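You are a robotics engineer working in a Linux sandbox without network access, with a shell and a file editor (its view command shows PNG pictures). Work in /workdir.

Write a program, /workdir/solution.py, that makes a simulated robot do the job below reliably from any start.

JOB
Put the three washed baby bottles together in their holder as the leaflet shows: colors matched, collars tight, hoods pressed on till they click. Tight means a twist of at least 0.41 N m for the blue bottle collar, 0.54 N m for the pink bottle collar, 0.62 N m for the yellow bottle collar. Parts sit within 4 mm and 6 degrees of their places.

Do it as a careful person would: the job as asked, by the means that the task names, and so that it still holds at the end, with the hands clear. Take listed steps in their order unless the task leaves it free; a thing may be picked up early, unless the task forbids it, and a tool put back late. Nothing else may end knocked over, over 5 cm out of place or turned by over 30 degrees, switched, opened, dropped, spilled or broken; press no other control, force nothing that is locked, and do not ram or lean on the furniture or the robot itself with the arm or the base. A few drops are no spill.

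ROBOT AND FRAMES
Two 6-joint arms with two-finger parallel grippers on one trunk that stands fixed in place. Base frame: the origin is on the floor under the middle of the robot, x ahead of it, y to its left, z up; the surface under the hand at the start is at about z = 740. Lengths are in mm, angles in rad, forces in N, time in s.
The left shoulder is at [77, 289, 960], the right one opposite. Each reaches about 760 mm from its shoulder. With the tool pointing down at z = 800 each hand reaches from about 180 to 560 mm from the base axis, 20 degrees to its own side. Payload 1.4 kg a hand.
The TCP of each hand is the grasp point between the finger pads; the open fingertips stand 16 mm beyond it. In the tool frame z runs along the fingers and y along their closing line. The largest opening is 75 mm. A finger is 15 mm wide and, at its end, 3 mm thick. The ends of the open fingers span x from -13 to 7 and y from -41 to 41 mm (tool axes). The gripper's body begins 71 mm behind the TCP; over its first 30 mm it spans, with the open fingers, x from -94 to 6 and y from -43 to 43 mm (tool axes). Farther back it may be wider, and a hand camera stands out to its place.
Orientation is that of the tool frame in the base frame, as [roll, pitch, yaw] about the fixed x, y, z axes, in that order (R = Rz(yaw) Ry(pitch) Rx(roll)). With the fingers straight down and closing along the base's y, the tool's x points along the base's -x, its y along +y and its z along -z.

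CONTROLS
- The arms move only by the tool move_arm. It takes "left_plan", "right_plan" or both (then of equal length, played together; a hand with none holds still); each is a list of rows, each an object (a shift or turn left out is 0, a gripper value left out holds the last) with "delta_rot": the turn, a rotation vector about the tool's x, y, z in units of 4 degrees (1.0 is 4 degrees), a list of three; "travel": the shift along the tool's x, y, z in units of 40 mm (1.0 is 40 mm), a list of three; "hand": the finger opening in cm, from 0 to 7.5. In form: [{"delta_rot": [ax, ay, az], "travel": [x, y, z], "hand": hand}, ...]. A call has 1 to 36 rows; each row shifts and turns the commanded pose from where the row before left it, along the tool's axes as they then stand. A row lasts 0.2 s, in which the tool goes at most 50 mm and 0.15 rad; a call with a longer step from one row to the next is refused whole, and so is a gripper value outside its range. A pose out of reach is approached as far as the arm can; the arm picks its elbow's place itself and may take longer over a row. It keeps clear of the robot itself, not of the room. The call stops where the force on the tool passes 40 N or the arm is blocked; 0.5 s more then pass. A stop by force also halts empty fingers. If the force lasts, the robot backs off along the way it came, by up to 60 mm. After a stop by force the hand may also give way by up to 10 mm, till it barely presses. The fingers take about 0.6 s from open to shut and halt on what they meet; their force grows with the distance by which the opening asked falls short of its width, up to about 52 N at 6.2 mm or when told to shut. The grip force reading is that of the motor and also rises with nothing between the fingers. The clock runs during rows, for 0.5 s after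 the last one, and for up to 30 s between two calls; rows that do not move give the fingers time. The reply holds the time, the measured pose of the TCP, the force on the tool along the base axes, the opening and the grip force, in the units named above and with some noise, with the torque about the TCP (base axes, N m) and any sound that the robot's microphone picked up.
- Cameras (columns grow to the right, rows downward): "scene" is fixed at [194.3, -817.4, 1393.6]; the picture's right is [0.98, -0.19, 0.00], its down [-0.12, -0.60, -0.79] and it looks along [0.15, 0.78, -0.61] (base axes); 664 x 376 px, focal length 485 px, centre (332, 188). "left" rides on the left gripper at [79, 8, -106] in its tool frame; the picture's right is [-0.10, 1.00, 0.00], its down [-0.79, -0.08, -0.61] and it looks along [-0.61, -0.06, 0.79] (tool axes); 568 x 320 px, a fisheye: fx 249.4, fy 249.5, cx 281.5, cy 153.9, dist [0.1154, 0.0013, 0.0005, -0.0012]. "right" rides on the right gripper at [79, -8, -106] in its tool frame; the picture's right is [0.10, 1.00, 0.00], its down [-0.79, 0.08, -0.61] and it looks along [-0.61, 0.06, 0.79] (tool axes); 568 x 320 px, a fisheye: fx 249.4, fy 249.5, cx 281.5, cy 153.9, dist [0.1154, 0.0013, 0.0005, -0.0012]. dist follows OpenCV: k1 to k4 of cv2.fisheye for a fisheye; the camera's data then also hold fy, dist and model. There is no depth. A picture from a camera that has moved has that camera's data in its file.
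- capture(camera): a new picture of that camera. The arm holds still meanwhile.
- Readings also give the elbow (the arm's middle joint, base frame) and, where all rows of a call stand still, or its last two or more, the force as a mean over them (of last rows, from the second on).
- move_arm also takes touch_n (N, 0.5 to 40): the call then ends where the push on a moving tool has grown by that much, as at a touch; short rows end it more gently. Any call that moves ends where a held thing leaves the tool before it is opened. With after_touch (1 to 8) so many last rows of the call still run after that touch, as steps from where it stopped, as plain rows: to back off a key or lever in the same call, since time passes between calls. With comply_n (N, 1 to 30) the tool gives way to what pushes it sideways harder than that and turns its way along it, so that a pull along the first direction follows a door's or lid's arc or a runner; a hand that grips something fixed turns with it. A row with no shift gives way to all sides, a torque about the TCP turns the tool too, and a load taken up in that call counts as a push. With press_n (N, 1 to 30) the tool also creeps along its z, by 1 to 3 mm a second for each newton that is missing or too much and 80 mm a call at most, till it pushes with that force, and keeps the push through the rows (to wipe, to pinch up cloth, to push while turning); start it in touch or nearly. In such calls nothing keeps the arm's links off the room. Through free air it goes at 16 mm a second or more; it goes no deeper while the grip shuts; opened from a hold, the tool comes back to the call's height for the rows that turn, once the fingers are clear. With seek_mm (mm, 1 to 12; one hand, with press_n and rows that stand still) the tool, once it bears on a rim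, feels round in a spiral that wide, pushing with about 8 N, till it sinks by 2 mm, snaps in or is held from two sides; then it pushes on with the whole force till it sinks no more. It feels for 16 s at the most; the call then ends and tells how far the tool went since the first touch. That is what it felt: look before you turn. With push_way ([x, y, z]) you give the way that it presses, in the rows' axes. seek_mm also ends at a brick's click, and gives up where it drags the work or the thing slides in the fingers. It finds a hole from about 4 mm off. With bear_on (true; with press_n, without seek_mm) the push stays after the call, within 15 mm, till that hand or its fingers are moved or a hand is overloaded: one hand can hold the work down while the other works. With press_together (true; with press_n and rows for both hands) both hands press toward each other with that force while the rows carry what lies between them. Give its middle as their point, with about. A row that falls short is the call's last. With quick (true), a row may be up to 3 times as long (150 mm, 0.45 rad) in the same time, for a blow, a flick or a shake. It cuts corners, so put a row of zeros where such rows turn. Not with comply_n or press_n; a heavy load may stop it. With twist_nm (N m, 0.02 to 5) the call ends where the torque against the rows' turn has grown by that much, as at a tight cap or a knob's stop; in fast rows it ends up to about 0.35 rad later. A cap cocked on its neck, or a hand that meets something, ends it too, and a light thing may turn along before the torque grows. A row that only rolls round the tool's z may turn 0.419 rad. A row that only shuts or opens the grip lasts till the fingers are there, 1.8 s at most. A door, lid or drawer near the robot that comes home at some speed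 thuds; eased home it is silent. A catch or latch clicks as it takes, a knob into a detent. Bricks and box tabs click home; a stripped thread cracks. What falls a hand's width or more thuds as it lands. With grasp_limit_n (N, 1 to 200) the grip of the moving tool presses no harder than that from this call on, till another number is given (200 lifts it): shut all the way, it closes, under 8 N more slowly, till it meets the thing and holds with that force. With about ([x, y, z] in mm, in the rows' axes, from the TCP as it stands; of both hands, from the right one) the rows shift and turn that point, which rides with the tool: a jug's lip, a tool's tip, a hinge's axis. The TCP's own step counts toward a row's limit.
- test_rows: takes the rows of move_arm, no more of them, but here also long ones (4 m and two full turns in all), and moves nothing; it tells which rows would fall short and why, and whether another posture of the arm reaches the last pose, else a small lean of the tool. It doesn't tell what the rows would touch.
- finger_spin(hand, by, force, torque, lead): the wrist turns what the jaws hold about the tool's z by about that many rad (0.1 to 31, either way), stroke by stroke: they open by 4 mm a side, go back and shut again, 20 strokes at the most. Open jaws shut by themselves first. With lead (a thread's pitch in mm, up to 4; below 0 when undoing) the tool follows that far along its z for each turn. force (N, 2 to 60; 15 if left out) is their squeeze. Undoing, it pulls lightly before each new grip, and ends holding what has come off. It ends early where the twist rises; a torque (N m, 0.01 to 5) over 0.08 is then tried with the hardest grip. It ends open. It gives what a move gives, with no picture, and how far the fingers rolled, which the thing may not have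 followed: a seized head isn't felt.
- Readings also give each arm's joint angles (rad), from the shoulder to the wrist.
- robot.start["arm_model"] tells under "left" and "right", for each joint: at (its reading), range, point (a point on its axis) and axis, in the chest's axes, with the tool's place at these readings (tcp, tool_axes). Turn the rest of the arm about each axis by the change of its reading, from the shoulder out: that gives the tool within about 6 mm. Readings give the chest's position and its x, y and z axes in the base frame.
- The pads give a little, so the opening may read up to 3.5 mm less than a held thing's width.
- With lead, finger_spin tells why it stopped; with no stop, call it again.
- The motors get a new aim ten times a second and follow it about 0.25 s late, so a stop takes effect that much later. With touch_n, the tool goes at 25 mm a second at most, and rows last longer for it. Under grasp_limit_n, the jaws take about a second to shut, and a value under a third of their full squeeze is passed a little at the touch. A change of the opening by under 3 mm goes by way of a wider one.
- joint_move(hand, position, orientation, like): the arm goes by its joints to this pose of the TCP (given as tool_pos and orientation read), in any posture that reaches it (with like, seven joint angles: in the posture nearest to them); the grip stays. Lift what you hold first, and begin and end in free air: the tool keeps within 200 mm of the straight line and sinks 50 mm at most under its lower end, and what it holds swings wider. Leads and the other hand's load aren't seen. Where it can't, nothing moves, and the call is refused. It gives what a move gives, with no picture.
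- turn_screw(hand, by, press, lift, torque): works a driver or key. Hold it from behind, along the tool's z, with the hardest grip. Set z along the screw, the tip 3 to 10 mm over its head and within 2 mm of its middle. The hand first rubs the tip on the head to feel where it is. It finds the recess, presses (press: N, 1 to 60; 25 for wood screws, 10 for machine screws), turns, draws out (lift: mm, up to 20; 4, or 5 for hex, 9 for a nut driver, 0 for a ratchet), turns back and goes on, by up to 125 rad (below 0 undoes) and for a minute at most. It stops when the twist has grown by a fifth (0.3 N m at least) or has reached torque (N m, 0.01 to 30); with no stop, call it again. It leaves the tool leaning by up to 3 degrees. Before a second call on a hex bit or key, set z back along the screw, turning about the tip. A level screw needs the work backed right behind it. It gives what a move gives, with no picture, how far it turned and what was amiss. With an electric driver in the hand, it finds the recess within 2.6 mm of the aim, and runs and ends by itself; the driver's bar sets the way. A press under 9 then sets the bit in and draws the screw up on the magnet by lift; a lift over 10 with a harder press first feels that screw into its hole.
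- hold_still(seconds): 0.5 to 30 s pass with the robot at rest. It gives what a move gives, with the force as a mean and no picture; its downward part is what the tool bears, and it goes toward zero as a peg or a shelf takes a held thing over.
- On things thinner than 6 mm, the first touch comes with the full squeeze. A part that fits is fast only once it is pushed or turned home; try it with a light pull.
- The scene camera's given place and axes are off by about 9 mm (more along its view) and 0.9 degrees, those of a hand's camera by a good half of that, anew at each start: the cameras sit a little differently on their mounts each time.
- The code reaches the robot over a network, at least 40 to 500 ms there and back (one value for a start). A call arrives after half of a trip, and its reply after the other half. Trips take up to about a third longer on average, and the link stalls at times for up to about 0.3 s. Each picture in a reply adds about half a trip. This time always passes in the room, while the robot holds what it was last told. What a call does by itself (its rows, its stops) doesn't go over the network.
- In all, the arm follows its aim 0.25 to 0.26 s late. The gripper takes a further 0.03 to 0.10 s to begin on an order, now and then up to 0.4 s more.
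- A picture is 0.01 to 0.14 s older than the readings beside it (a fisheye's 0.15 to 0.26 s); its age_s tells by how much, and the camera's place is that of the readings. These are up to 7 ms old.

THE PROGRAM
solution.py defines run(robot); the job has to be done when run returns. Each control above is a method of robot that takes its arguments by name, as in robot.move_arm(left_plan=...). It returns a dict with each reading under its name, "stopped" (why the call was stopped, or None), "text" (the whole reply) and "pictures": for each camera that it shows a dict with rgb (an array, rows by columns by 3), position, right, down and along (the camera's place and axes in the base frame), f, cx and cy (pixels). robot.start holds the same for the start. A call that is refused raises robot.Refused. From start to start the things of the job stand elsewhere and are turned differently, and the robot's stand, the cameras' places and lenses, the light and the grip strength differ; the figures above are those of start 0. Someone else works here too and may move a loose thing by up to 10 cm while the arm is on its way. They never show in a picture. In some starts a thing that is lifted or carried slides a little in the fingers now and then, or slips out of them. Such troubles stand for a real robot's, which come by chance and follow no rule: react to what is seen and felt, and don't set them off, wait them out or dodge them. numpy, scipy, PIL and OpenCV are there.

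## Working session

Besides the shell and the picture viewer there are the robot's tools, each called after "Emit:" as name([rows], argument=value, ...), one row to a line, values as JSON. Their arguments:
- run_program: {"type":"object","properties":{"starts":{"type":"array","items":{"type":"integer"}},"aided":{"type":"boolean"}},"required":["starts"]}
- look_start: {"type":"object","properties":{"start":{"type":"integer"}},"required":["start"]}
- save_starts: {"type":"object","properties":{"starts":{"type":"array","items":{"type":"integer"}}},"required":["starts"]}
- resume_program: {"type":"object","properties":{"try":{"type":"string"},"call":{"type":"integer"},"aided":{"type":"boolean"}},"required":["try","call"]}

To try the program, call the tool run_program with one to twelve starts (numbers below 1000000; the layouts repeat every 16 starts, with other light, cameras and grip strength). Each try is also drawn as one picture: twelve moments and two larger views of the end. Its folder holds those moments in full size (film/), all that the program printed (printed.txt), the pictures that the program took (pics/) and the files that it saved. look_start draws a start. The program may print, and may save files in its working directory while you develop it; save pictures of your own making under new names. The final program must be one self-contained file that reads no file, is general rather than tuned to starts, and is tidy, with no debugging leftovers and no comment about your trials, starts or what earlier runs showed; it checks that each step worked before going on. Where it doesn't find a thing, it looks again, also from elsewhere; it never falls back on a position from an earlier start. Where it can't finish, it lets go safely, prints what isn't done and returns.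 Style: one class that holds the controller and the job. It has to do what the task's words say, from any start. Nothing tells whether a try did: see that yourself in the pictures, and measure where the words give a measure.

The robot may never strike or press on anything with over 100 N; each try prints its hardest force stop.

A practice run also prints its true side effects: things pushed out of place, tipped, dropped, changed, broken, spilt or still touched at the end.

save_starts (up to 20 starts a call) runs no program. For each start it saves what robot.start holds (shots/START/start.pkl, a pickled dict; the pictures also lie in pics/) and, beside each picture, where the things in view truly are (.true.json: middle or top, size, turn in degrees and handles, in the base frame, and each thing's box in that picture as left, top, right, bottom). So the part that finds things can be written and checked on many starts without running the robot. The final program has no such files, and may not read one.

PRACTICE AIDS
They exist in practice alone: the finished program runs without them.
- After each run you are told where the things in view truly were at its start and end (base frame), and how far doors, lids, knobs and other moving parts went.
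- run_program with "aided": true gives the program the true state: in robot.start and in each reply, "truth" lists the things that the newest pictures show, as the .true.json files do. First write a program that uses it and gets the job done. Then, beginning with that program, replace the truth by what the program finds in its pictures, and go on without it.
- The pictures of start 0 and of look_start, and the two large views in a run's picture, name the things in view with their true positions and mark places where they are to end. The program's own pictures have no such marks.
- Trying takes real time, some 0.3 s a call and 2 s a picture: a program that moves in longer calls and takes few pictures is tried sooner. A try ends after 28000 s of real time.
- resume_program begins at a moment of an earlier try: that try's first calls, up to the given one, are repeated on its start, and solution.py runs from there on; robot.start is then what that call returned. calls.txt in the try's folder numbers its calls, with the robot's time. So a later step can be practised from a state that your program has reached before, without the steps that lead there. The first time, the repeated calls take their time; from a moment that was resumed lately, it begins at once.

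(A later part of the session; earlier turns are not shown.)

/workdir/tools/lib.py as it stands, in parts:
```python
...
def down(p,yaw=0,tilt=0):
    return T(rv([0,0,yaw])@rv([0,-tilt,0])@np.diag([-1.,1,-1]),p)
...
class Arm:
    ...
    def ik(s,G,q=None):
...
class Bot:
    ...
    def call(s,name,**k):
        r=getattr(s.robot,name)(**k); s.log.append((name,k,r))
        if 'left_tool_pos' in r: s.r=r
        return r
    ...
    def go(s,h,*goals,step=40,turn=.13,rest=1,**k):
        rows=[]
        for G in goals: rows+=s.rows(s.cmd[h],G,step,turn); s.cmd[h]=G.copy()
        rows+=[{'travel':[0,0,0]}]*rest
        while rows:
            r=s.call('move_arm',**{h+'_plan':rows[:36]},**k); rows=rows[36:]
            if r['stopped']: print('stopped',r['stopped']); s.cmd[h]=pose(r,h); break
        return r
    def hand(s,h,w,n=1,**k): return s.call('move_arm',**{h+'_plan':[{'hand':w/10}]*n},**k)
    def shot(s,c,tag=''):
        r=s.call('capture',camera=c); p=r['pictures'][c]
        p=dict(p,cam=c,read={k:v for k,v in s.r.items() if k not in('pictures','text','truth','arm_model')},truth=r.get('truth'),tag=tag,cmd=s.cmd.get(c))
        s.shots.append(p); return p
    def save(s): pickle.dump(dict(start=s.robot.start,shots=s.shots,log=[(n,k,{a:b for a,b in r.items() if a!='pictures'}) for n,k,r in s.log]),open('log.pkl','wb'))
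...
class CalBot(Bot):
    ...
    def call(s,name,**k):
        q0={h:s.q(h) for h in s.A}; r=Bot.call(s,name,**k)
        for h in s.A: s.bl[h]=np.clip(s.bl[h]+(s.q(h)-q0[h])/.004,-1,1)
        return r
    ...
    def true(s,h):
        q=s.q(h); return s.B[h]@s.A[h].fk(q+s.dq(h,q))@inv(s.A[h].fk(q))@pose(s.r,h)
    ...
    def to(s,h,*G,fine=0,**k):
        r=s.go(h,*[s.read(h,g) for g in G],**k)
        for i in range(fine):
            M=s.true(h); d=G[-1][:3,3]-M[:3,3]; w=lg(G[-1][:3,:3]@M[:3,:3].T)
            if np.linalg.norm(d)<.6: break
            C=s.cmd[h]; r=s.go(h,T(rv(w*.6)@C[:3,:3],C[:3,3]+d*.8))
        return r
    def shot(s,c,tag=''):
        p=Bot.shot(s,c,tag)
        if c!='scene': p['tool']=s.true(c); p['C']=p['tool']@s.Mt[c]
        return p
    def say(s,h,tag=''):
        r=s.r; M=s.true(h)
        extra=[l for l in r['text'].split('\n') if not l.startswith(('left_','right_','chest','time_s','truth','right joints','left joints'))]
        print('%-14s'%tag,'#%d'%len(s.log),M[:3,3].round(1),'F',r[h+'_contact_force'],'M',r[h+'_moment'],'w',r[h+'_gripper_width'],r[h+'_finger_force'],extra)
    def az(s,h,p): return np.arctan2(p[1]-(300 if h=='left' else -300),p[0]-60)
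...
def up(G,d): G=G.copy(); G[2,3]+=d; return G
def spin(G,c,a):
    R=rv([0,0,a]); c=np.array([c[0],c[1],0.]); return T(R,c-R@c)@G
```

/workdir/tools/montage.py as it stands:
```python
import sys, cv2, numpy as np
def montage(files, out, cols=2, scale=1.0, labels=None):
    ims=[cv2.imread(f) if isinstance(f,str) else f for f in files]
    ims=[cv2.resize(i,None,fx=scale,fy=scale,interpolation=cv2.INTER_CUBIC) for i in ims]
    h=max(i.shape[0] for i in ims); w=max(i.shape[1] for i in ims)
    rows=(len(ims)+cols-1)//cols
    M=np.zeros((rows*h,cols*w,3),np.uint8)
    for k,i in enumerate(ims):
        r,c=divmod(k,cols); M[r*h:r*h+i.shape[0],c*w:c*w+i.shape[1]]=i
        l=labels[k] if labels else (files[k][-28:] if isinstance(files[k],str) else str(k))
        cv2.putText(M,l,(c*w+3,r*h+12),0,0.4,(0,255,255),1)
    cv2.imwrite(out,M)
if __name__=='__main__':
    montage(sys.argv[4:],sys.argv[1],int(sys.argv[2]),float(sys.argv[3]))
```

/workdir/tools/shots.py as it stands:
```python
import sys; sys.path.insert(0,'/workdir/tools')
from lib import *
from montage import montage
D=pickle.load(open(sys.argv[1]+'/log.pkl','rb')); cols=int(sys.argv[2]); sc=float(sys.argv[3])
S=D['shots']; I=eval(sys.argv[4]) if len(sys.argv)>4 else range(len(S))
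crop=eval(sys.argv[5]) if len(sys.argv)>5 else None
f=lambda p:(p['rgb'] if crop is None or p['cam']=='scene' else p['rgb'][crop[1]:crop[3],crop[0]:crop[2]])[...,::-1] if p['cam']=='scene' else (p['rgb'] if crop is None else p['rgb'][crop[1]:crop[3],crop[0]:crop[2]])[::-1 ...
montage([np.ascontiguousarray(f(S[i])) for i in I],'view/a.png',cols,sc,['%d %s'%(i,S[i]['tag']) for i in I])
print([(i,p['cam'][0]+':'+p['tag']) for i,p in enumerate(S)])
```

View /workdir/view/a.png

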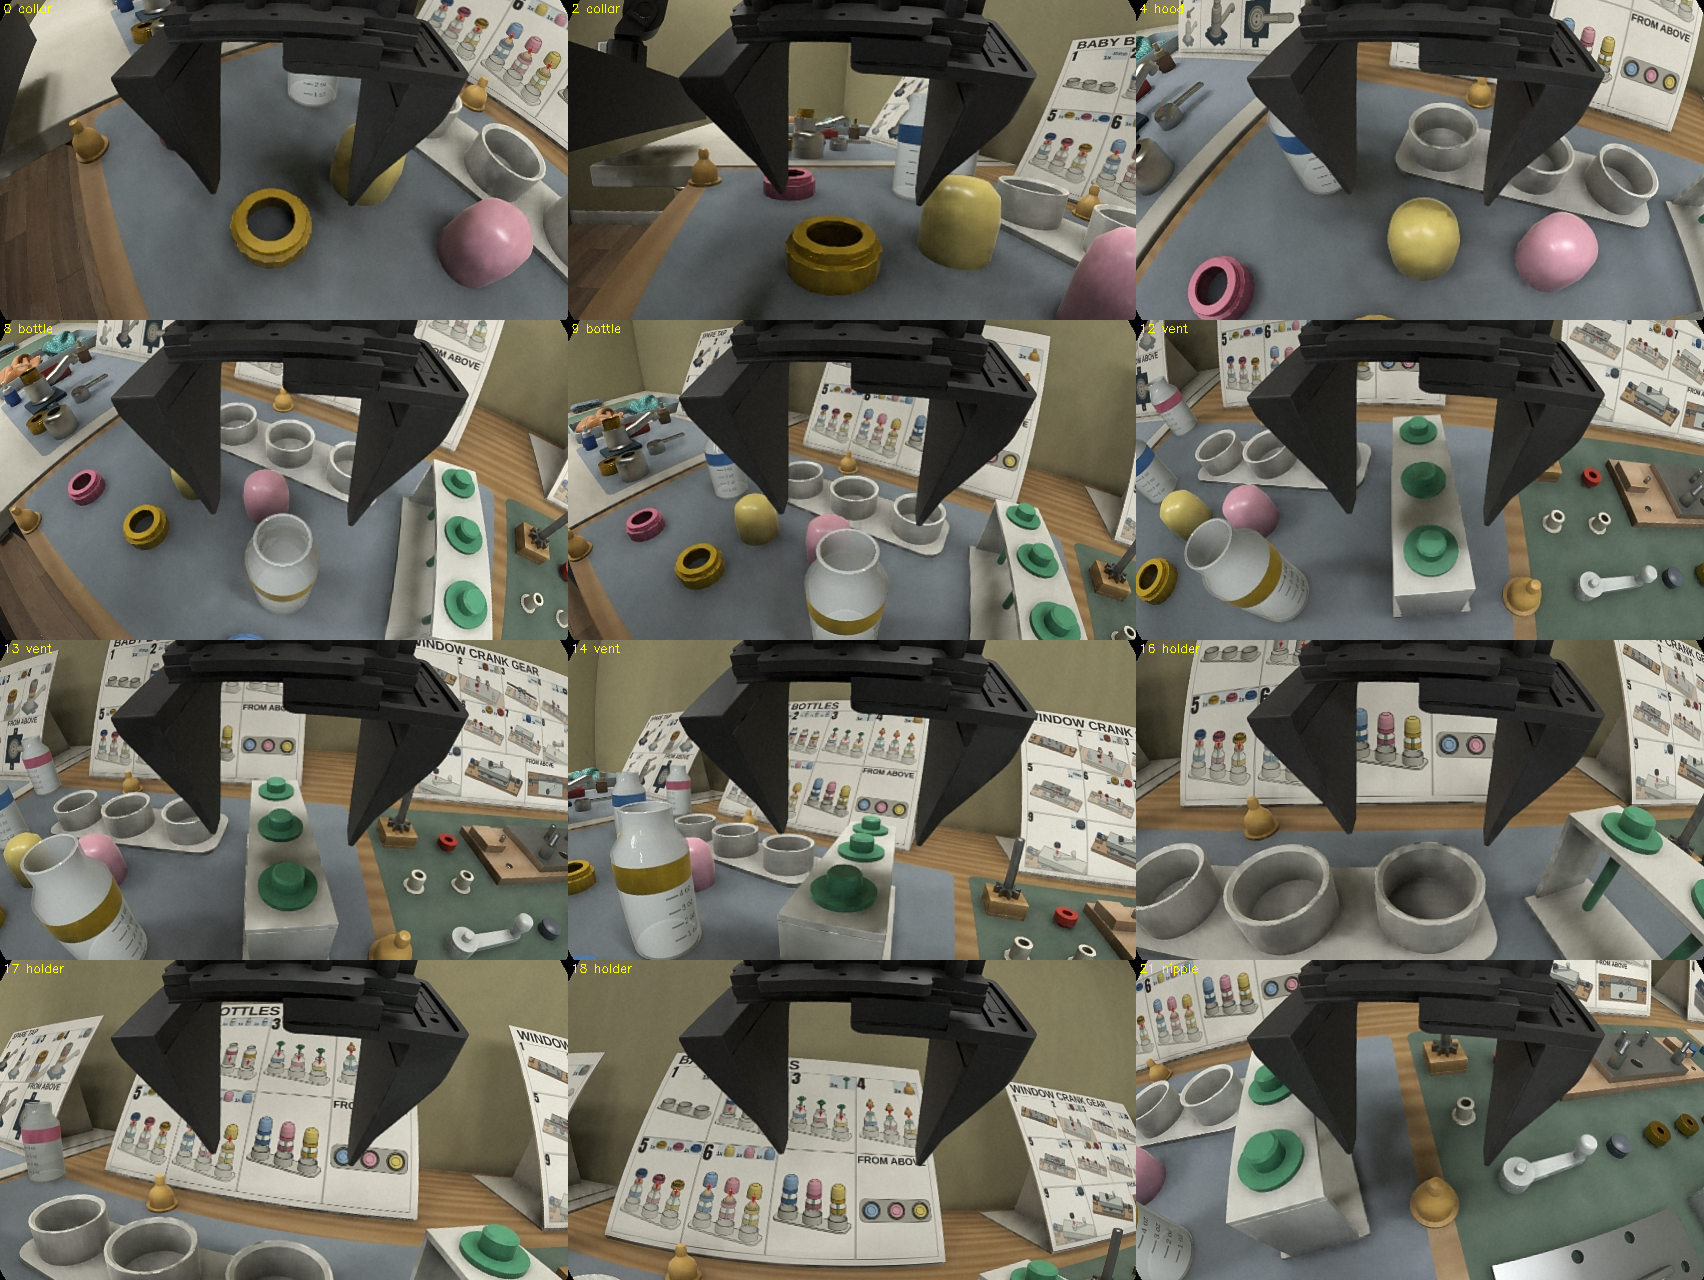

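```bash
cd /workdir; cat >> tools/lib.py <<'E'
Z=[{'travel':[0,0,0]}]
class Dev(CalBot):
    def thing(s,name,near=None,h=None):
        for cam in ([h] if h else [])+['scene']:
            p=s.shot(cam,name); L=[t for t in p['truth'] or [] if name in t['name']]
            if near is not None: L=[t for t in L if np.linalg.norm(np.array(t['centre'][:len(near)])-near)<60]; L.sort(key=lambda t:np.linalg.norm(np.array(t['centre'][:len(near)])-near))
            if L: break
        t=L[0]; print('      true:',t['name'],t['centre'],'yaw',t['yaw'],'tilt',t['tilt'],t['foot_top_z']); return t
    def over(s,h,G,z=930,**k):
        M=s.true(h); s.to(h,up(M,max(0,z-M[2,3])),up(G,max(0,z-G[2,3])),G,**k)
    def pick(s,h,name,p,z,w,tilt,yaw=0,lift=90,**k):
        t=s.thing(name,p); p=t['centre'][:2]
        G=down([*p,z],s.az(h,p)+yaw,tilt); s.hand(h,w); s.over(h,up(G,30),fine=2)
        s.to(h,G,step=10,fine=4); s.say(h,name); s.shot(h,name); s.hand(h,0,**k); s.say(h,'shut'); s.shot(h,name)
        s.to(h,up(G,lift),step=15); s.say(h,'lift')
    def hover(s,h,name,c,foot,z,tilt,yaw=0):
        G=down([*c,z],s.az(h,c)+yaw,tilt); s.over(h,G,z=z+15,fine=3)
        t=s.thing(name,s.true(h)[:3,3],h); M=s.true(h)
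        G[:3,3]=M[:3,3]+np.r_[c,foot]-np.r_[t['centre'][:2],t['foot_top_z'][0]]
        return G
E
cat > solution.py <<'E'
import sys; sys.path.insert(0,'/workdir/tools')
from lib import *
def run(robot):
    b=Dev(robot,0); h='right'
    try:
        c=np.array(b.thing('yellow baby')['centre'][:2]); t=.5
        def put(G,name,hs,w,n=4):
            for d in hs: b.to(h,up(G,d),step=10,fine=3); b.say(h,'at %d'%d); b.thing(name,b.true(h)[:3,3],h)
            for k in range(n): b.go(h,up(b.cmd[h],-3),step=2); b.say(h,'down')
            b.thing(name,b.true(h)[:3,3],h)
            if w: b.hand(h,w); b.say(h,'open'); b.go(h,up(b.cmd[h],50),step=15); b.thing(name,c,h)
        b.pick(h,'vent',[370,-307],833,40,t,lift=100)
        G=b.hover(h,'vent',c,790,950,t); put(G,'vent',[70,30,8],35)
        b.pick(h,'nipple',[363,-389],763,50,t)
        G=b.hover(h,'nipple',c,853,915,t); put(G,'nipple',[22,6],45)
        b.pick(h,'yellow bottle collar',[317,-15],759,70,0)
        G=b.hover(h,'yellow bottle collar',c,842,925,0); put(G,'yellow bottle collar',[55,20,10,4],0,5)
    finally: b.save()
E
```

```text
(no output)
```

Emit:
resume_program(try="007_start0", call=51, aided=true)

```text
start 0: the program crashed; ended at 165 s after 92 calls; force stops 0; side effects: bb yellow collar is still touched; picture: runs/009_start0/film.png
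truly, at the start (base frame, mm): bottle holder middle [501.0, -95.0, 758.0], turned -89.0 degrees; blue baby bottle middle [439.0, 88.0, 792.0], turned -38.0 degrees; bottle vent middle [370.0, -307.0, 789.0], turned -80.0 degrees; bottle nipple middle [220.0, 149.0, 758.0], turned 20.0 degrees; pink baby bottle middle [583.0, 171.0, 792.0], turned -73.0 degrees; bottle vent middle [427.0, -298.0, 789.0], turned -80.0 degrees; bottle nipple middle [597.0, -29.0, 758.0], turned 174.0 degrees; yellow baby bottle middle [342.0, -176.0, 792.0], turned 7.0 degrees; bottle vent middle [484.0, -288.0, 789.0], turned -80.0 degrees; bottle nipple middle [363.0, -389.0, 758.0], turned 122.0 degrees; blue bottle collar middle [268.0, -185.0, 750.0], turned -93.0 degrees; blue bottle hood middle [257.0, -358.0, 764.0], turned -27.0 degrees; pink bottle collar middle [308.0, 111.0, 750.0], turned -109.0 degrees; pink bottle hood middle [414.0, -114.0, 764.0], turned 4.0 degrees; yellow bottle collar middle [317.0, -15.0, 750.0], turned -86.0 degrees; yellow bottle hood middle [398.0, -20.0, 764.0], turned -25.0 degrees
truly, at the end (base frame, mm): bottle holder middle [501.0, -94.0, 758.0], turned -89.0 degrees; blue baby bottle middle [439.0, 88.0, 792.0], turned -38.0 degrees; bottle vent middle [506.0, -182.0, 826.0], turned -64.0 degrees; bottle nipple middle [220.0, 149.0, 758.0], turned 20.0 degrees; pink baby bottle middle [583.0, 171.0, 792.0], turned -73.0 degrees; bottle vent middle [422.0, -296.0, 789.0], turned -82.0 degrees; bottle nipple middle [597.0, -29.0, 758.0], turned 174.0 degrees; yellow baby bottle middle [504.0, -183.0, 798.0], turned -3.0 degrees; bottle vent middle [479.0, -288.0, 789.0], turned -83.0 degrees; bottle nipple middle [507.0, -182.0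, 872.0], turned 154.0 degrees; blue bottle collar middle [268.0, -185.0, 750.0], turned -93.0 degrees; blue bottle hood middle [257.0, -358.0, 764.0], turned -27.0 degrees; pink bottle collar middle [308.0, 111.0, 750.0], turned -109.0 degrees; pink bottle hood middle [414.0, -114.0, 764.0], turned 4.0 degrees; yellow bottle collar middle [318.0, -14.0, 841.0], turned -86.0 degrees; yellow bottle hood middle [358.0, -77.0, 764.0], turned -25.0 degrees
e nipple [504.0, -182.0, 894.0] yaw 154.0 tilt 1 [875.0, 913.0]
at 6           #70 [ 496.2 -185.6  879.7] F [-1.6, 0.0, 0.7] M [0.04, 0.06, -0.03] w 26.2 51.9 []
      true: bottle nipple [504.0, -182.0, 878.0] yaw 154.0 tilt 2 [859.0, 897.0]
down           #72 [ 496.4 -185.6  876.6] F [-0.4, 0.3, 1.9] M [0.01, 0.07, -0.01] w 26.2 51.6 []
down           #73 [ 497.9 -185.6  874.4] F [0.6, 0.4, 2.3] M [-0.01, 0.08, 0.01] w 26.2 51.5 []
down           #74 [ 498.7 -185.1  874.3] F [0.0, 0.8, 4.3] M [-0.09, 0.15, -0.04] w 26.2 52.3 []
down           #75 [ 499.  -185.2  874.1] F [0.7, 1.2, 5.1] M [-0.04, 0.18, -0.03] w 26.2 52.0 []
      true: bottle nipple [506.0, -181.0, 873.0] yaw 154.0 tilt 2 [854.0, 892.0]
open           #77 [ 498.8 -184.5  875. ] F [0.3, -0.2, 0.1] M [0.01, 0.04, -0.01] w 45.2 0.0 []
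      true: bottle nipple [507.0, -182.0, 872.0] yaw 154.0 tilt 0 [854.0, 891.0]
      true: yellow bottle collar [317.0, -15.0, 750.0] yaw -86.0 tilt 0 [740.0, 760.0]
yellow bottle collar #89 [316.2 -16.3 757.5] F [-1.6, -3.1, 0.6] M [-0.02, -0.05, 0.0] w 70.4 0.0 []
shut           #91 [316.4 -16.2 757.5] F [-1.8, -1.5, 0.6] M [-0.02, -0.04, 0.01] w 48.3 51.9 []
lift           #93 [317.3 -16.6 848.8] F [-2.7, -2.6, -2.9] M [0.05, -0.02, -0.01] w 48.3 51.9 []
Traceback (most recent call last):
  File "solution.py", line 17, in run
    G=b.hover(h,'yellow bottle collar',c,842,925,0); put(G,'yellow bottle collar',[55,20,10,4],0,5)
  File "/workdir/tools/lib.py", line 167, in hover
    G=down([*c,z],s.az(h,c)+yaw,tilt); s.over(h,G,z=z+15,fine=3)
                                       ~~~~~~^^^^^^^^^^^^^^^^^^^
  File "/workdir/tools/lib.py", line 160, in over
    M=s.true(h); s.to(h,up(M,max(0,z-M[2,3])),up(G,max(0,z-G[2,3])),G,**k)
                 ~~~~^^^^^^^^^^^^^^^^^^^^^^^^^^^^^^^^^^^^^^^^^^^^^^^^^^^^^
  File "/workdir/tools/lib.py", line 107, in to
    r=s.go(h,*[s.read(h,g) for g in G],**k)
               ~~~~~~^^^^^
  File "/workdir/tools/lib.py", line 104, in read
    if q is None: raise RuntimeError('out of reach %s'%G)
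                  ^^^^^^^^^^^^^^^^^^^^^^^^^^^^^^^^^^^^^^^
RuntimeError: out of reach [[  -0.97   -0.25    0.    504.  ]
 [  -0.25    0.97    0.   -183.  ]
 [   0.      0.     -1.    940.  ]
 [   0.      0.      0.      1.  ]]
```

```bash
cd /workdir; head -40 runs/009_start0/printed.txt | cut -c1-200; tail -3 runs/009_start0/calls.txt
cat > solution.py <<'E'
import sys; sys.path.insert(0,'/workdir/tools')
from lib import *
def run(robot):
    b=Dev(robot,0); h='right'; N='yellow bottle collar'
    try:
        c=np.array(b.thing('yellow baby')['centre'][:2])
        def put(G,name,hs,w,n=4):
            for d in hs: b.to(h,up(G,d),step=10,fine=3); b.say(h,'at %d'%d); b.thing(name,b.true(h)[:3,3],h)
            for k in range(n): b.go(h,up(b.cmd[h],-3),step=2); b.say(h,'down')
            b.thing(name,b.true(h)[:3,3],h)
        G=down([*c,905],b.az(h,c),0); b.over(h,G,z=905,fine=3)
        t=b.thing(N,b.true(h)[:3,3],h); G[:3,3]=b.true(h)[:3,3]+np.r_[c+[1,0],842]-np.r_[t['centre'][:2],t['foot_top_z'][0]]
        put(G,N,[30,14,6],0,5)
        for k in range(6):
            r=b.call('finger_spin',hand=h,by=2.0,force=30,lead=3.0); b.say(h,'spin'); b.thing(N,c,h); b.thing('yellow baby'); b.thing('holder')
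    finally: b.save()
E
```

```text
      true: yellow baby bottle [504.0, -183.0, 798.0] yaw -3.0 tilt 0 [746.0, 851.0]
      true: bottle vent [370.0, -307.0, 789.0] yaw -80.0 tilt 0 [752.0, 827.0]
vent           #10 [ 369.9 -307.   832.6] F [-0.4, 0.5, 2.0] M [-0.04, 0.04, 0.03] w 39.8 0.1 []
shut           #12 [ 369.9 -307.1  832.7] F [-0.3, 0.8, 1.3] M [-0.01, 0.11, -0.01] w 16.3 51.7 []
lift           #14 [ 370.4 -307.6  931.7] F [1.2, -0.3, -2.9] M [-0.01, -0.07, 0.04] w 16.3 52.4 []
      true: bottle vent [504.0, -183.0, 905.0] yaw -64.0 tilt 0 [867.0, 943.0]
at 70          #23 [ 503.4 -184.1  943. ] F [-2.9, -1.2, -1.0] M [-0.03, 0.03, 0.03] w 16.3 51.6 []
      true: bottle vent [504.0, -183.0, 899.0] yaw -64.0 tilt 0 [861.0, 936.0]
at 30          #28 [ 503.7 -184.3  900.9] F [-0.2, -1.0, 1.3] M [-0.02, -0.01, -0.03] w 16.3 51.5 []
      true: bottle vent [504.0, -183.0, 857.0] yaw -64.0 tilt 0 [819.0, 894.0]
at 8           #33 [ 504.  -184.1  879.2] F [-1.6, -0.8, -0.2] M [-0.01, -0.03, 0.04] w 16.3 52.4 []
      true: bottle vent [504.0, -182.0, 835.0] yaw -64.0 tilt 0 [798.0, 873.0]
down           #35 [ 503.6 -184.7  877.2] F [-0.6, -0.1, 1.2] M [0.0, 0.03, -0.02] w 16.3 52.2 []
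down           #36 [ 503.2 -184.4  874.3] F [1.1, 0.6, 2.7] M [-0.05, 0.03, 0.02] w 16.3 52.1 []
down           #37 [ 503.  -184.4  872. ] F [0.3, -0.5, 2.4] M [0.0, 0.06, -0.01] w 16.3 52.2 []
down           #38 [ 504.1 -184.   870.5] F [-0.1, -0.5, 2.0] M [-0.02, 0.11, 0.05] w 16.3 51.8 []
      true: bottle vent [504.0, -182.0, 826.0] yaw -64.0 tilt 0 [789.0, 864.0]
open           #40 [ 505.5 -183.8  869.8] F [1.4, 0.5, 2.6] M [-0.07, 0.02, -0.02] w 35.4 0.2 []
      true: bottle vent [505.0, -182.0, 826.0] yaw -64.0 tilt 0 [789.0, 864.0]
      true: bottle nipple [363.0, -389.0, 758.0] yaw 122.0 tilt 0 [740.0, 777.0]
nipple         #52 [ 357.6 -388.1  760.1] F [-1.1, -0.4, 0.3] M [0.0, -0.04, 0.01] w 50.3 0.0 []
shut           #54 [ 356.4 -388.   759.7] F [-2.7, 1.0, 1.5] M [-0.03, -0.06, -0.04] w 26.2 52.0 []
lift           #56 [ 362.2 -389.6  850.8] F [-0.1, 0.3, -2.6] M [-0.05, -0.06, -0.02] w 26.2 52.1 []
      true: bottle nipple [511.0, -180.0, 911.0] yaw 154.0 tilt 1 [892.0, 930.0]
at 22          #65 [ 496.9 -185.8  896.6] F [5.2, 1.4, 1.1] M [0.0, 0.08, 0.0] w 26.2 51.5 []
      true: bottle nipple [504.0, -182.0, 894.0] yaw 154.0 tilt 1 [875.0, 913.0]
at 6           #70 [ 496.2 -185.6  879.7] F [-1.6, 0.0, 0.7] M [0.04, 0.06, -0.03] w 26.2 51.9 []
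      true: bottle nipple [504.0, -182.0, 878.0] yaw 154.0 tilt 2 [859.0, 897.0]
down           #72 [ 496.4 -185.6  876.6] F [-0.4, 0.3, 1.9] M [0.01, 0.07, -0.01] w 26.2 51.6 []
down           #73 [ 497.9 -185.6  874.4] F [0.6, 0.4, 2.3] M [-0.01, 0.08, 0.01] w 26.2 51.5 []
down           #74 [ 498.7 -185.1  874.3] F [0.0, 0.8, 4.3] M [-0.09, 0.15, -0.04] w 26.2 52.3 []
down           #75 [ 499.  -185.2  874.1] F [0.7, 1.2, 5.1] M [-0.04, 0.18, -0.03] w 26.2 52.0 []
      true: bottle nipple [506.0, -181.0, 873.0] yaw 154.0 tilt 2 [854.0, 892.0]
open           #77 [ 498.8 -184.5  875. ] F [0.3, -0.2, 0.1] M [0.01, 0.04, -0.01] w 45.2 0.0 []
      true: bottle nipple [507.0, -182.0, 872.0] yaw 154.0 tilt 0 [854.0, 891.0]
      true: yellow bottle collar [317.0, -15.0, 750.0] yaw -86.0 tilt 0 [740.0, 760.0]
yellow bottle collar #89 [316.2 -16.3 757.5] F [-1.6, -3.1, 0.6] M [-0.02, -0.05, 0.0] w 70.4 0.0 []
shut           #91 [316.4 -16.2 757.5] F [-1.8, -1.5, 0.6] M [-0.02, -0.04, 0.01] w 48.3 51.9 []
lift           #93 [317.3 -16.6 848.8] F [-2.7, -2.6, -2.9] M [0.05, -0.02, -0.01] w 48.3 51.9 []
Traceback (most recent call last):
141 162.7 s move_arm
142 162.8 s capture
143 165.2 s move_arm
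```

Emit:
resume_program(try="009_start0", call=143, aided=true)

```text
start 0: the program crashed; ended at 166 s after 1 calls; force stops 0; side effects: bb yellow collar is still touched; picture: runs/010_start0/film.png
truly, at the start (base frame, mm): bottle holder middle [501.0, -95.0, 758.0], turned -89.0 degrees; blue baby bottle middle [439.0, 88.0, 792.0], turned -38.0 degrees; bottle vent middle [370.0, -307.0, 789.0], turned -80.0 degrees; bottle nipple middle [220.0, 149.0, 758.0], turned 20.0 degrees; pink baby bottle middle [583.0, 171.0, 792.0], turned -73.0 degrees; bottle vent middle [427.0, -298.0, 789.0], turned -80.0 degrees; bottle nipple middle [597.0, -29.0, 758.0], turned 174.0 degrees; yellow baby bottle middle [342.0, -176.0, 792.0], turned 7.0 degrees; bottle vent middle [484.0, -288.0, 789.0], turned -80.0 degrees; bottle nipple middle [363.0, -389.0, 758.0], turned 122.0 degrees; blue bottle collar middle [268.0, -185.0, 750.0], turned -93.0 degrees; blue bottle hood middle [257.0, -358.0, 764.0], turned -27.0 degrees; pink bottle collar middle [308.0, 111.0, 750.0], turned -109.0 degrees; pink bottle hood middle [414.0, -114.0, 764.0], turned 4.0 degrees; yellow bottle collar middle [317.0, -15.0, 750.0], turned -86.0 degrees; yellow bottle hood middle [398.0, -20.0, 764.0], turned -25.0 degrees
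truly, at the end (base frame, mm): bottle holder middle [501.0, -94.0, 758.0], turned -89.0 degrees; blue baby bottle middle [439.0, 88.0, 792.0], turned -38.0 degrees; bottle vent middle [506.0, -182.0, 826.0], turned -64.0 degrees; bottle nipple middle [220.0, 149.0, 758.0], turned 20.0 degrees; pink baby bottle middle [583.0, 171.0, 792.0], turned -73.0 degrees; bottle vent middle [422.0, -296.0, 789.0], turned -82.0 degrees; bottle nipple middle [597.0, -29.0, 758.0], turned 174.0 degrees; yellow baby bottle middle [504.0, -183.0, 798.0], turned -3.0 degrees; bottle vent middle [479.0, -288.0, 789.0], turned -83.0 degrees; bottle nipple middle [507.0, -182.0, 872.0], turned 154.0 degrees; blue bottle collar middle [268.0, -185.0, 750.0], turned -93.0 degrees; blue bottle hood middle [257.0, -358.0, 764.0], turned -27.0 degrees; pink bottle collar middle [308.0, 111.0, 750.0], turned -109.0 degrees; pink bottle hood middle [414.0, -114.0, 764.0], turned 4.0 degrees; yellow bottle collar middle [318.0, -14.0, 841.0], turned -86.0 degrees; yellow bottle hood middle [358.0, -77.0, 764.0], turned -25.0 degrees
      true: yellow baby bottle [504.0, -183.0, 798.0] yaw -3.0 tilt 0 [746.0, 851.0]
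Traceback (most recent call last):
  File "solution.py", line 11, in run
    G=down([*c,905],b.az(h,c),0); b.over(h,G,z=905,fine=3)
                                  ~~~~~~^^^^^^^^^^^^^^^^^^
  File "/workdir/tools/lib.py", line 160, in over
    M=s.true(h); s.to(h,up(M,max(0,z-M[2,3])),up(G,max(0,z-G[2,3])),G,**k)
                 ~~~~^^^^^^^^^^^^^^^^^^^^^^^^^^^^^^^^^^^^^^^^^^^^^^^^^^^^^
  File "/workdir/tools/lib.py", line 107, in to
    r=s.go(h,*[s.read(h,g) for g in G],**k)
               ~~~~~~^^^^^
  File "/workdir/tools/lib.py", line 104, in read
    if q is None: raise RuntimeError('out of reach %s'%G)
                  ^^^^^^^^^^^^^^^^^^^^^^^^^^^^^^^^^^^^^^^
RuntimeError: out of reach [[  -0.97   -0.25    0.    504.  ]
 [  -0.25    0.97    0.   -183.  ]
 [   0.      0.     -1.    905.  ]
 [   0.      0.      0.      1.  ]]
```

```bash
cd /workdir; python - <<'E'
import sys; sys.path.insert(0,'tools')
from lib import *
st=pickle.load(open('shots/0/start.pkl','rb')); A=Arm(st,'right')
for tilt in (0,.1,.2,.35,.5,.7,.9):
  print('tilt',tilt)
  for z in (760,810,860,890,920,950,980):
    ok=[r for r in range(100,800,10) if A.ik(down([60+r,-300,z],0,tilt)) is not None]
    print('   ',z,ok[0] if ok else None,ok[-1] if ok else None, A.ik(down([60+ok[-1],-300,z],0,tilt)) if ok else '')
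E
```

```text
tilt 0
    760 100 490 [0.   1.44 0.35 1.35 1.57 0.  ]
    810 100 480 [0.   1.27 0.5  1.38 1.57 0.  ]
    860 100 460 [0.   1.07 0.68 1.39 1.57 0.  ]
    890 100 450 [0.   1.01 0.68 1.45 1.57 0.  ]
    920 100 430 [0.   0.88 0.8  1.46 1.57 0.  ]
    950 100 400 [0.   0.72 0.97 1.46 1.57 0.  ]
    980 100 360 [0.   0.53 1.15 1.46 1.57 0.  ]
tilt 0.1
    760 100 510 [0.   1.35 0.51 1.18 1.57 0.  ]
    810 100 500 [0.   1.22 0.59 1.24 1.57 0.  ]
    860 100 490 [0.   1.14 0.54 1.36 1.57 0.  ]
    890 100 480 [0.   1.07 0.55 1.42 1.57 0.  ]
    920 100 460 [0.   0.93 0.7  1.41 1.57 0.  ]
    950 100 440 [0.   0.82 0.78 1.44 1.57 0.  ]
    980 100 410 [0.   0.67 0.92 1.46 1.57 0.  ]
tilt 0.2
    760 120 530 [0.   1.3  0.61 1.03 1.57 0.  ]
    810 100 530 [0.   1.3  0.43 1.22 1.57 0.  ]
    860 100 520 [0.   1.25 0.32 1.37 1.57 0.  ]
    890 100 510 [0.   1.18 0.34 1.42 1.57 0.  ]
    920 100 490 [0.   0.98 0.6  1.36 1.57 0.  ]
    950 100 480 [0.   0.97 0.5  1.47 1.57 0.  ]
    980 100 450 [0.   0.77 0.73 1.43 1.57 0.  ]
tilt 0.35
    760 150 570 [0.   1.35 0.54 0.91 1.57 0.  ]
    810 100 560 [0.   1.21 0.62 0.97 1.57 0.  ]
    860 100 550 [0.   1.12 0.58 1.09 1.57 0.  ]
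    890 100 540 [0.   1.06 0.59 1.14 1.57 0.  ]
    920 100 530 [0.   1.01 0.55 1.23 1.57 0.  ]
    950 100 520 [0.   1.01 0.44 1.34 1.57 0.  ]
    980 100 500 [0.   0.89 0.54 1.36 1.57 0.  ]
tilt 0.5
    760 190 610 [0.   1.43 0.41 0.81 1.57 0.  ]
    810 150 600 [0.   1.26 0.55 0.83 1.57 0.  ]
    860 100 590 [0.   1.17 0.53 0.94 1.57 0.  ]
    890 100 580 [0.   1.09 0.56 0.99 1.57 0.  ]
    920 100 570 [0.   1.04 0.53 1.07 1.57 0.  ]
    950 100 560 [0.   1.03 0.44 1.18 1.57 0.  ]
    980 100 540 [0.   0.9  0.55 1.19 1.57 0.  ]
tilt 0.7
    760 240 650 [0.   1.38 0.58 0.48 1.57 0.  ]
    810 220 650 [0.   1.33 0.48 0.63 1.57 0.  ]
    860 120 640 [0.   1.21 0.52 0.71 1.57 0.  ]
    890 110 630 [0.   1.12 0.57 0.74 1.57 0.  ]
    920 100 620 [0.   1.06 0.58 0.8  1.57 0.  ]
    950 100 610 [0.   1.02 0.54 0.88 1.57 0.  ]
    980 100 600 [0.   1.01 0.42 1.01 1.57 0.  ]
tilt 0.9
    760 280 690 [0.   1.44 0.57 0.23 1.57 0.  ]
    810 280 690 [0.   1.35 0.55 0.34 1.57 0.  ]
    860 240 690 [0.   1.37 0.31 0.56 1.57 0.  ]
    890 160 680 [0.   1.22 0.5  0.52 1.57 0.  ]
    920 140 670 [0.   1.13 0.56 0.55 1.57 0.  ]
    950 120 660 [0.   1.07 0.56 0.61 1.57 0.  ]
    980 100 650 [0.   1.03 0.51 0.7  1.57 0.  ]
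```

```bash
cd /workdir; cat > solution.py <<'E'
import sys; sys.path.insert(0,'/workdir/tools')
from lib import *
def run(robot):
    b=Dev(robot,0); h='right'; N='yellow bottle collar'; t=.5
    try:
        c=np.array(b.thing('yellow baby')['centre'][:2])+[1,0]
        def put(G,name,hs,w,n=4):
            for d in hs: b.to(h,up(G,d),step=10,fine=3); b.say(h,'at %d'%d); b.thing(name,b.true(h)[:3,3],h)
            for k in range(n): b.go(h,up(b.cmd[h],-3),step=2); b.say(h,'down')
            b.thing(name,b.true(h)[:3,3],h)
        b.pick(h,N,[317,-15],759,70,t)
        G=b.hover(h,N,c,842,925,t,yaw=.5); put(G,N,[55,30,14,6],0,5)
        for k in range(6):
            for j in range(2):
                b.go(h,spin(b.cmd[h],c,-.5),turn=.06); b.say(h,'turn')
            b.thing(N,c,h); b.thing('yellow baby'); b.thing('holder')
            b.hand(h,64); b.say(h,'open'); tt=b.thing(N,c,h)
            b.go(h,spin(b.cmd[h],c,1.),turn=.12); b.say(h,'back'); b.hand(h,0); b.say(h,'shut')
    finally: b.save()
E
grep -n . runs/009_start0/calls.txt | sed -n 124,136p
```

```text
124:124 143.7 s move_arm
125:125 144.9 s move_arm
126:126 145.1 s capture
127:127 146.6 s move_arm
128:128 148.3 s move_arm
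129:129 148.4 s capture
130:130 148.7 s capture
131:131 149.8 s move_arm
132:132 153.1 s move_arm
133:133 154.1 s move_arm
134:134 155.2 s move_arm
135:135 156.7 s move_arm
136:136 157.7 s move_arm
```

Emit:
resume_program(try="009_start0", call=129, aided=true)

```text
start 0: the program ran to its end; ended at 265 s after 99 calls; force stops 0; side effects: bb yellow collar is still touched; picture: runs/011_start0/film.png
truly, at the start (base frame, mm): bottle holder middle [501.0, -95.0, 758.0], turned -89.0 degrees; blue baby bottle middle [439.0, 88.0, 792.0], turned -38.0 degrees; bottle vent middle [370.0, -307.0, 789.0], turned -80.0 degrees; bottle nipple middle [220.0, 149.0, 758.0], turned 20.0 degrees; pink baby bottle middle [583.0, 171.0, 792.0], turned -73.0 degrees; bottle vent middle [427.0, -298.0, 789.0], turned -80.0 degrees; bottle nipple middle [597.0, -29.0, 758.0], turned 174.0 degrees; yellow baby bottle middle [342.0, -176.0, 792.0], turned 7.0 degrees; bottle vent middle [484.0, -288.0, 789.0], turned -80.0 degrees; bottle nipple middle [363.0, -389.0, 758.0], turned 122.0 degrees; blue bottle collar middle [268.0, -185.0, 750.0], turned -93.0 degrees; blue bottle hood middle [257.0, -358.0, 764.0], turned -27.0 degrees; pink bottle collar middle [308.0, 111.0, 750.0], turned -109.0 degrees; pink bottle hood middle [414.0, -114.0, 764.0], turned 4.0 degrees; yellow bottle collar middle [317.0, -15.0, 750.0], turned -86.0 degrees; yellow bottle hood middle [398.0, -20.0, 764.0], turned -25.0 degrees
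truly, at the end (base frame, mm): bottle holder middle [502.0, -94.0, 758.0], turned -89.0 degrees; blue baby bottle middle [439.0, 88.0, 792.0], turned -38.0 degrees; bottle nipple middle [220.0, 149.0, 758.0], turned 20.0 degrees; pink baby bottle middle [583.0, 171.0, 792.0], turned -73.0 degrees; bottle vent middle [422.0, -296.0, 789.0], turned -82.0 degrees; bottle nipple middle [597.0, -29.0, 758.0], turned 174.0 degrees; yellow baby bottle middle [503.0, -182.0, 799.0], turned -172.0 degrees; bottle vent middle [479.0, -288.0, 789.0], turned -83.0 degrees; bottle nipple middle [501.0, -180.0, 873.0], turned -18.0 degrees; blue bottle collar middle [268.0, -185.0, 750.0], turned -93.0 degrees; blue bottle hood middle [257.0, -358.0, 764.0], turned -27.0 degrees; pink bottle collar middle [308.0, 111.0, 750.0], turned -109.0 degrees; pink bottle hood middle [414.0, -114.0, 764.0], turned 4.0 degrees; yellow bottle collar middle [502.0, -181.0, 855.0], turned -68.0 degrees; yellow bottle hood middle [359.0, -77.0, 764.0], turned -25.0 degrees; vent drying stand middle [422.0, -295.0, 777.0], turned 8.0 degrees
          #74 [ 501.9 -182.8  845.8] F [3.7, 0.6, 2.3] M [0.07, 0.19, 0.09] w 49.0 52.2 []
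turn           #75 [ 503.5 -181.3  846.5] F [-5.7, -1.7, -0.2] M [0.16, -0.02, 0.06] w 49.0 51.7 []
      true: yellow bottle collar [504.0, -181.0, 855.0] yaw 45.0 tilt 2 [844.0, 866.0]
      true: yellow baby bottle [504.0, -182.0, 799.0] yaw -100.0 tilt 2 [746.0, 852.0]
      true: bottle holder [502.0, -94.0, 758.0] yaw -89.0 tilt 0 [740.0, 776.0]
open           #79 [ 503.7 -182.2  846.8] F [-4.6, -0.8, -0.2] M [0.11, 0.02, 0.05] w 63.9 0.0 []
      true: yellow bottle collar [504.0, -184.0, 854.0] yaw 45.0 tilt 0 [844.0, 864.0]
back           #81 [ 501.8 -183.2  846.1] F [-3.5, -0.4, -0.4] M [0.0, -0.09, -0.04] w 63.9 0.0 []
shut           #82 [ 501.8 -183.2  846.2] F [-3.0, -1.9, 0.1] M [0.04, -0.1, -0.01] w 48.3 51.9 []
turn           #83 [ 503.  -182.9  845.7] F [3.4, 1.0, 2.5] M [0.05, 0.16, 0.09] w 48.3 52.3 []
turn           #84 [ 503.5 -180.7  847.9] F [-6.5, -2.2, 0.5] M [0.12, -0.08, 0.05] w 48.3 51.9 []
      true: yellow bottle collar [504.0, -180.0, 856.0] yaw -12.0 tilt 2 [845.0, 867.0]
      true: yellow baby bottle [504.0, -182.0, 800.0] yaw -134.0 tilt 2 [747.0, 854.0]
      true: bottle holder [502.0, -94.0, 758.0] yaw -89.0 tilt 0 [740.0, 776.0]
open           #88 [ 503.5 -181.4  848.1] F [-5.0, -2.8, -0.6] M [0.08, -0.07, 0.08] w 64.3 0.0 []
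      true: yellow bottle collar [504.0, -183.0, 854.0] yaw -12.0 tilt 0 [844.0, 864.0]
back           #90 [ 500.3 -183.2  846.3] F [-2.6, 0.0, -1.4] M [0.01, -0.06, -0.09] w 64.3 0.1 []
shut           #91 [ 500.6 -183.2  846.8] F [-2.6, 0.5, -0.2] M [-0.01, -0.1, -0.02] w 49.0 52.3 []
turn           #92 [ 501.4 -182.5  846.4] F [2.9, 0.1, 2.0] M [0.12, 0.18, 0.04] w 49.0 52.3 []
turn           #93 [ 502.9 -181.   847.6] F [-3.0, -2.0, 0.1] M [0.14, -0.03, 0.07] w 49.0 52.1 []
      true: yellow bottle collar [505.0, -181.0, 855.0] yaw -68.0 tilt 2 [844.0, 866.0]
      true: yellow baby bottle [505.0, -182.0, 800.0] yaw -172.0 tilt 2 [746.0, 853.0]
      true: bottle holder [502.0, -94.0, 758.0] yaw -89.0 tilt 0 [740.0, 776.0]
open           #97 [ 503.3 -182.7  848. ] F [-5.9, -2.3, -0.8] M [0.07, -0.02, 0.04] w 63.9 0.0 []
      true: yellow bottle collar [504.0, -183.0, 854.0] yaw -68.0 tilt 0 [844.0, 864.0]
back           #99 [ 501.1 -184.2  847.8] F [-2.4, 0.6, 0.1] M [-0.02, -0.07, -0.12] w 63.9 0.0 []
shut           #100 [ 500.8 -184.2  848. ] F [-1.6, -0.1, 0.6] M [-0.05, 0.0, -0.07] w 48.3 52.3 []
```

```bash
cd /workdir; head -72 runs/011_start0/printed.txt | cut -c1-200; python tools/shots.py runs/011_start0 3 1 "[2,3,4,5,6,7,8,9,10,11,12,13]"
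```

```text
      true: yellow baby bottle [504.0, -183.0, 798.0] yaw -3.0 tilt 0 [746.0, 851.0]
      true: yellow bottle collar [317.0, -15.0, 750.0] yaw -86.0 tilt 0 [740.0, 760.0]
yellow bottle collar #12 [318.1 -14.8 759.3] F [-3.1, -4.3, 1.4] M [0.06, -0.06, 0.02] w 70.4 0.1 []
shut           #14 [318.4 -14.2 760. ] F [-2.2, -3.1, 1.1] M [0.08, -0.06, 0.02] w 47.9 51.6 []
lift           #16 [316.4 -17.9 849.9] F [0.1, -0.7, -3.6] M [0.05, -0.03, -0.05] w 47.9 51.6 []
      true: yellow bottle collar [505.0, -184.0, 915.0] yaw -90.0 tilt 0 [905.0, 925.0]
at 55          #25 [ 506.8 -181.5  919.3] F [2.6, 0.2, 2.4] M [0.01, 0.12, 0.04] w 47.9 51.7 []
      true: yellow bottle collar [506.0, -181.0, 910.0] yaw -90.0 tilt 1 [900.0, 920.0]
at 30          #30 [ 506.6 -182.4  891.4] F [-0.8, 0.3, 1.3] M [-0.03, 0.06, -0.04] w 47.9 52.1 []
      true: yellow bottle collar [506.0, -181.0, 882.0] yaw -90.0 tilt 0 [872.0, 892.0]
at 14          #34 [ 506.  -182.9  875.8] F [-5.1, -1.0, 1.6] M [0.0, 0.05, 0.05] w 47.9 51.7 []
      true: yellow bottle collar [505.0, -183.0, 866.0] yaw -90.0 tilt 0 [856.0, 876.0]
at 6           #39 [ 508.5 -181.9  872.3] F [-1.0, -0.3, 3.1] M [0.0, 0.08, -0.01] w 47.9 51.8 []
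      true: yellow bottle collar [505.0, -182.0, 861.0] yaw -90.0 tilt 1 [851.0, 871.0]
down           #41 [ 505.9 -182.9  864.8] F [0.8, -0.2, 3.6] M [-0.14, 0.23, -0.04] w 47.9 51.9 []
down           #42 [ 505.9 -182.6  864.5] F [1.2, -0.7, 6.0] M [-0.1, 0.2, -0.02] w 47.9 52.2 []
down           #43 [ 505.8 -182.7  864.3] F [1.4, 0.2, 6.8] M [-0.25, 0.29, -0.01] w 47.9 51.7 []
down           #44 [ 505.9 -182.7  864.1] F [1.5, -0.1, 7.8] M [-0.25, 0.35, 0.0] w 47.9 52.3 []
down           #45 [ 506.1 -182.7  863.9] F [1.5, -1.1, 10.5] M [-0.26, 0.45, -0.02] w 47.9 52.1 []
      true: yellow bottle collar [505.0, -182.0, 856.0] yaw -90.0 tilt 0 [846.0, 866.0]
turn           #47 [ 506.1 -182.5  863. ] F [-0.9, 0.8, 9.3] M [-0.14, 0.46, 0.08] w 47.9 51.7 []
turn           #48 [ 506.2 -182.1  863.2] F [-7.4, -2.9, 7.9] M [0.08, 0.39, 0.09] w 47.9 51.7 []
      true: yellow bottle collar [505.0, -181.0, 855.0] yaw -147.0 tilt 0 [845.0, 865.0]
      true: yellow baby bottle [505.0, -182.0, 798.0] yaw -6.0 tilt 0 [746.0, 851.0]
      true: bottle holder [502.0, -94.0, 758.0] yaw -89.0 tilt 0 [740.0, 776.0]
open           #52 [ 508.3 -181.4  851.1] F [-1.2, -1.1, 1.8] M [0.0, 0.11, 0.1] w 63.9 0.0 []
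      true: yellow bottle collar [505.0, -182.0, 855.0] yaw -147.0 tilt 0 [845.0, 865.0]
back           #54 [ 504.4 -182.3  845.8] F [1.5, 1.2, 0.1] M [-0.02, 0.03, -0.11] w 63.9 0.0 []
shut           #55 [ 504.4 -182.3  845.7] F [-4.2, 0.1, 0.2] M [0.02, -0.09, -0.03] w 48.6 52.0 []
turn           #56 [ 505.2 -182.2  845.2] F [0.5, -1.3, 0.7] M [0.06, 0.03, 0.12] w 48.6 51.7 []
turn           #57 [ 505.  -182.1  846.4] F [-3.3, -2.1, -0.6] M [0.09, 0.02, 0.07] w 48.6 51.8 []
      true: yellow bottle collar [504.0, -182.0, 856.0] yaw 157.0 tilt 1 [845.0, 866.0]
      true: yellow baby bottle [505.0, -183.0, 799.0] yaw -33.0 tilt 1 [746.0, 852.0]
      true: bottle holder [502.0, -94.0, 758.0] yaw -89.0 tilt 0 [740.0, 776.0]
open           #61 [ 505.1 -182.5  846.6] F [-2.3, -0.5, 0.4] M [0.08, 0.11, 0.07] w 63.6 0.0 []
      true: yellow bottle collar [505.0, -182.0, 855.0] yaw 158.0 tilt 0 [845.0, 865.0]
back           #63 [ 502.5 -183.3  844.5] F [-4.9, 0.2, -0.3] M [0.01, -0.07, -0.07] w 63.6 0.0 []
shut           #64 [ 502.6 -183.5  845.2] F [-4.5, -0.5, 0.7] M [-0.03, -0.1, -0.02] w 48.3 51.3 []
turn           #65 [ 503.2 -182.2  844.4] F [3.9, 0.1, 1.2] M [0.1, 0.18, 0.14] w 48.3 51.9 []
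turn           #66 [ 503.5 -181.4  846.6] F [-5.1, -1.8, 0.1] M [0.14, -0.04, 0.1] w 48.3 51.9 []
      true: yellow bottle collar [505.0, -181.0, 856.0] yaw 102.0 tilt 1 [846.0, 867.0]
      true: yellow baby bottle [505.0, -182.0, 800.0] yaw -67.0 tilt 1 [747.0, 853.0]
      true: bottle holder [502.0, -94.0, 758.0] yaw -89.0 tilt 0 [740.0, 776.0]
open           #70 [ 503.9 -182.8  846.6] F [-4.5, -0.9, 0.0] M [0.07, 0.03, 0.07] w 64.3 0.1 []
      true: yellow bottle collar [504.0, -183.0, 855.0] yaw 101.0 tilt 0 [845.0, 865.0]
back           #72 [ 501.9 -182.9  846.3] F [-4.1, -0.3, 0.4] M [0.02, -0.01, -0.03] w 64.3 0.2 []
shut           #73 [ 501.6 -183.3  846.6] F [-4.2, -1.1, 1.2] M [0.03, -0.06, 0.03] w 49.0 51.1 []
turn           #74 [ 501.9 -182.8  845.8] F [3.7, 0.6, 2.3] M [0.07, 0.19, 0.09] w 49.0 52.2 []
turn           #75 [ 503.5 -181.3  846.5] F [-5.7, -1.7, -0.2] M [0.16, -0.02, 0.06] w 49.0 51.7 []
      true: yellow bottle collar [504.0, -181.0, 855.0] yaw 45.0 tilt 2 [844.0, 866.0]
      true: yellow baby bottle [504.0, -182.0, 799.0] yaw -100.0 tilt 2 [746.0, 852.0]
      true: bottle holder [502.0, -94.0, 758.0] yaw -89.0 tilt 0 [740.0, 776.0]
open           #79 [ 503.7 -182.2  846.8] F [-4.6, -0.8, -0.2] M [0.11, 0.02, 0.05] w 63.9 0.0 []
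      true: yellow bottle collar [504.0, -184.0, 854.0] yaw 45.0 tilt 0 [844.0, 864.0]
back           #81 [ 501.8 -183.2  846.1] F [-3.5, -0.4, -0.4] M [0.0, -0.09, -0.04] w 63.9 0.0 []
shut           #82 [ 501.8 -183.2  846.2] F [-3.0, -1.9, 0.1] M [0.04, -0.1, -0.01] w 48.3 51.9 []
turn           #83 [ 503.  -182.9  845.7] F [3.4, 1.0, 2.5] M [0.05, 0.16, 0.09] w 48.3 52.3 []
turn           #84 [ 503.5 -180.7  847.9] F [-6.5, -2.2, 0.5] M [0.12, -0.08, 0.05] w 48.3 51.9 []
      true: yellow bottle collar [504.0, -180.0, 856.0] yaw -12.0 tilt 2 [845.0, 867.0]
      true: yellow baby bottle [504.0, -182.0, 800.0] yaw -134.0 tilt 2 [747.0, 854.0]
      true: bottle holder [502.0, -94.0, 758.0] yaw -89.0 tilt 0 [740.0, 776.0]
open           #88 [ 503.5 -181.4  848.1] F [-5.0, -2.8, -0.6] M [0.08, -0.07, 0.08] w 64.3 0.0 []
      true: yellow bottle collar [504.0, -183.0, 854.0] yaw -12.0 tilt 0 [844.0, 864.0]
back           #90 [ 500.3 -183.2  846.3] F [-2.6, 0.0, -1.4] M [0.01, -0.06, -0.09] w 64.3 0.1 []
shut           #91 [ 500.6 -183.2  846.8] F [-2.6, 0.5, -0.2] M [-0.01, -0.1, -0.02] w 49.0 52.3 []
turn           #92 [ 501.4 -182.5  846.4] F [2.9, 0.1, 2.0] M [0.12, 0.18, 0.04] w 49.0 52.3 []
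turn           #93 [ 502.9 -181.   847.6] F [-3.0, -2.0, 0.1] M [0.14, -0.03, 0.07] w 49.0 52.1 []
      true: yellow bottle collar [505.0, -181.0, 855.0] yaw -68.0 tilt 2 [844.0, 866.0]
      true: yellow baby bottle [505.0, -182.0, 800.0] yaw -172.0 tilt 2 [746.0, 853.0]
      true: bottle holder [502.0, -94.0, 758.0] yaw -89.0 tilt 0 [740.0, 776.0]
open           #97 [ 503.3 -182.7  848. ] F [-5.9, -2.3, -0.8] M [0.07, -0.02, 0.04] w 63.9 0.0 []
      true: yellow bottle collar [504.0, -183.0, 854.0] yaw -68.0 tilt 0 [844.0, 864.0]
[(0, 's:yellow baby'), (1, 's:yellow bottle collar'), (2, 'r:yellow bottle collar'), (3, 'r:yellow bottle collar'), (4, 'r:yellow bottle collar'), (5, 'r:yellow bottle collar'), (6, 'r:yellow bottle collar'), (7, 'r:yellow bottle collar'), (8, 'r:yellow bottle collar'), (9, 'r:yellow bottle collar'), (10, 'r:yellow bottle collar'), (11, 's:yellow baby'), (12, 's:holder'), (13, 'r:yellow bottle collar'), (14, 'r:yellow bottle collar'), (15, 's:yellow baby'), (16, 's:holder'), (17, 'r:yellow bottle collar'), (18, 'r:yellow bottle collar'), (19, 's:yellow baby'), (20, 's:holder'), (21, 'r:yellow bottle collar'), (22, 'r:yellow bottle collar'), (23, 's:yellow baby'), (24, 's:holder'), (25, 'r:yellow bottle collar'), (26, 'r:yellow bottle collar'), (27, 's:yellow baby'), (28, 's:holder'), (29, 'r:yellow bottle collar'), (30, 'r:yellow bottle collar'), (31, 's:yellow baby'), (32, 's:holder'), (33, 'r:yellow bottle collar')]
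```

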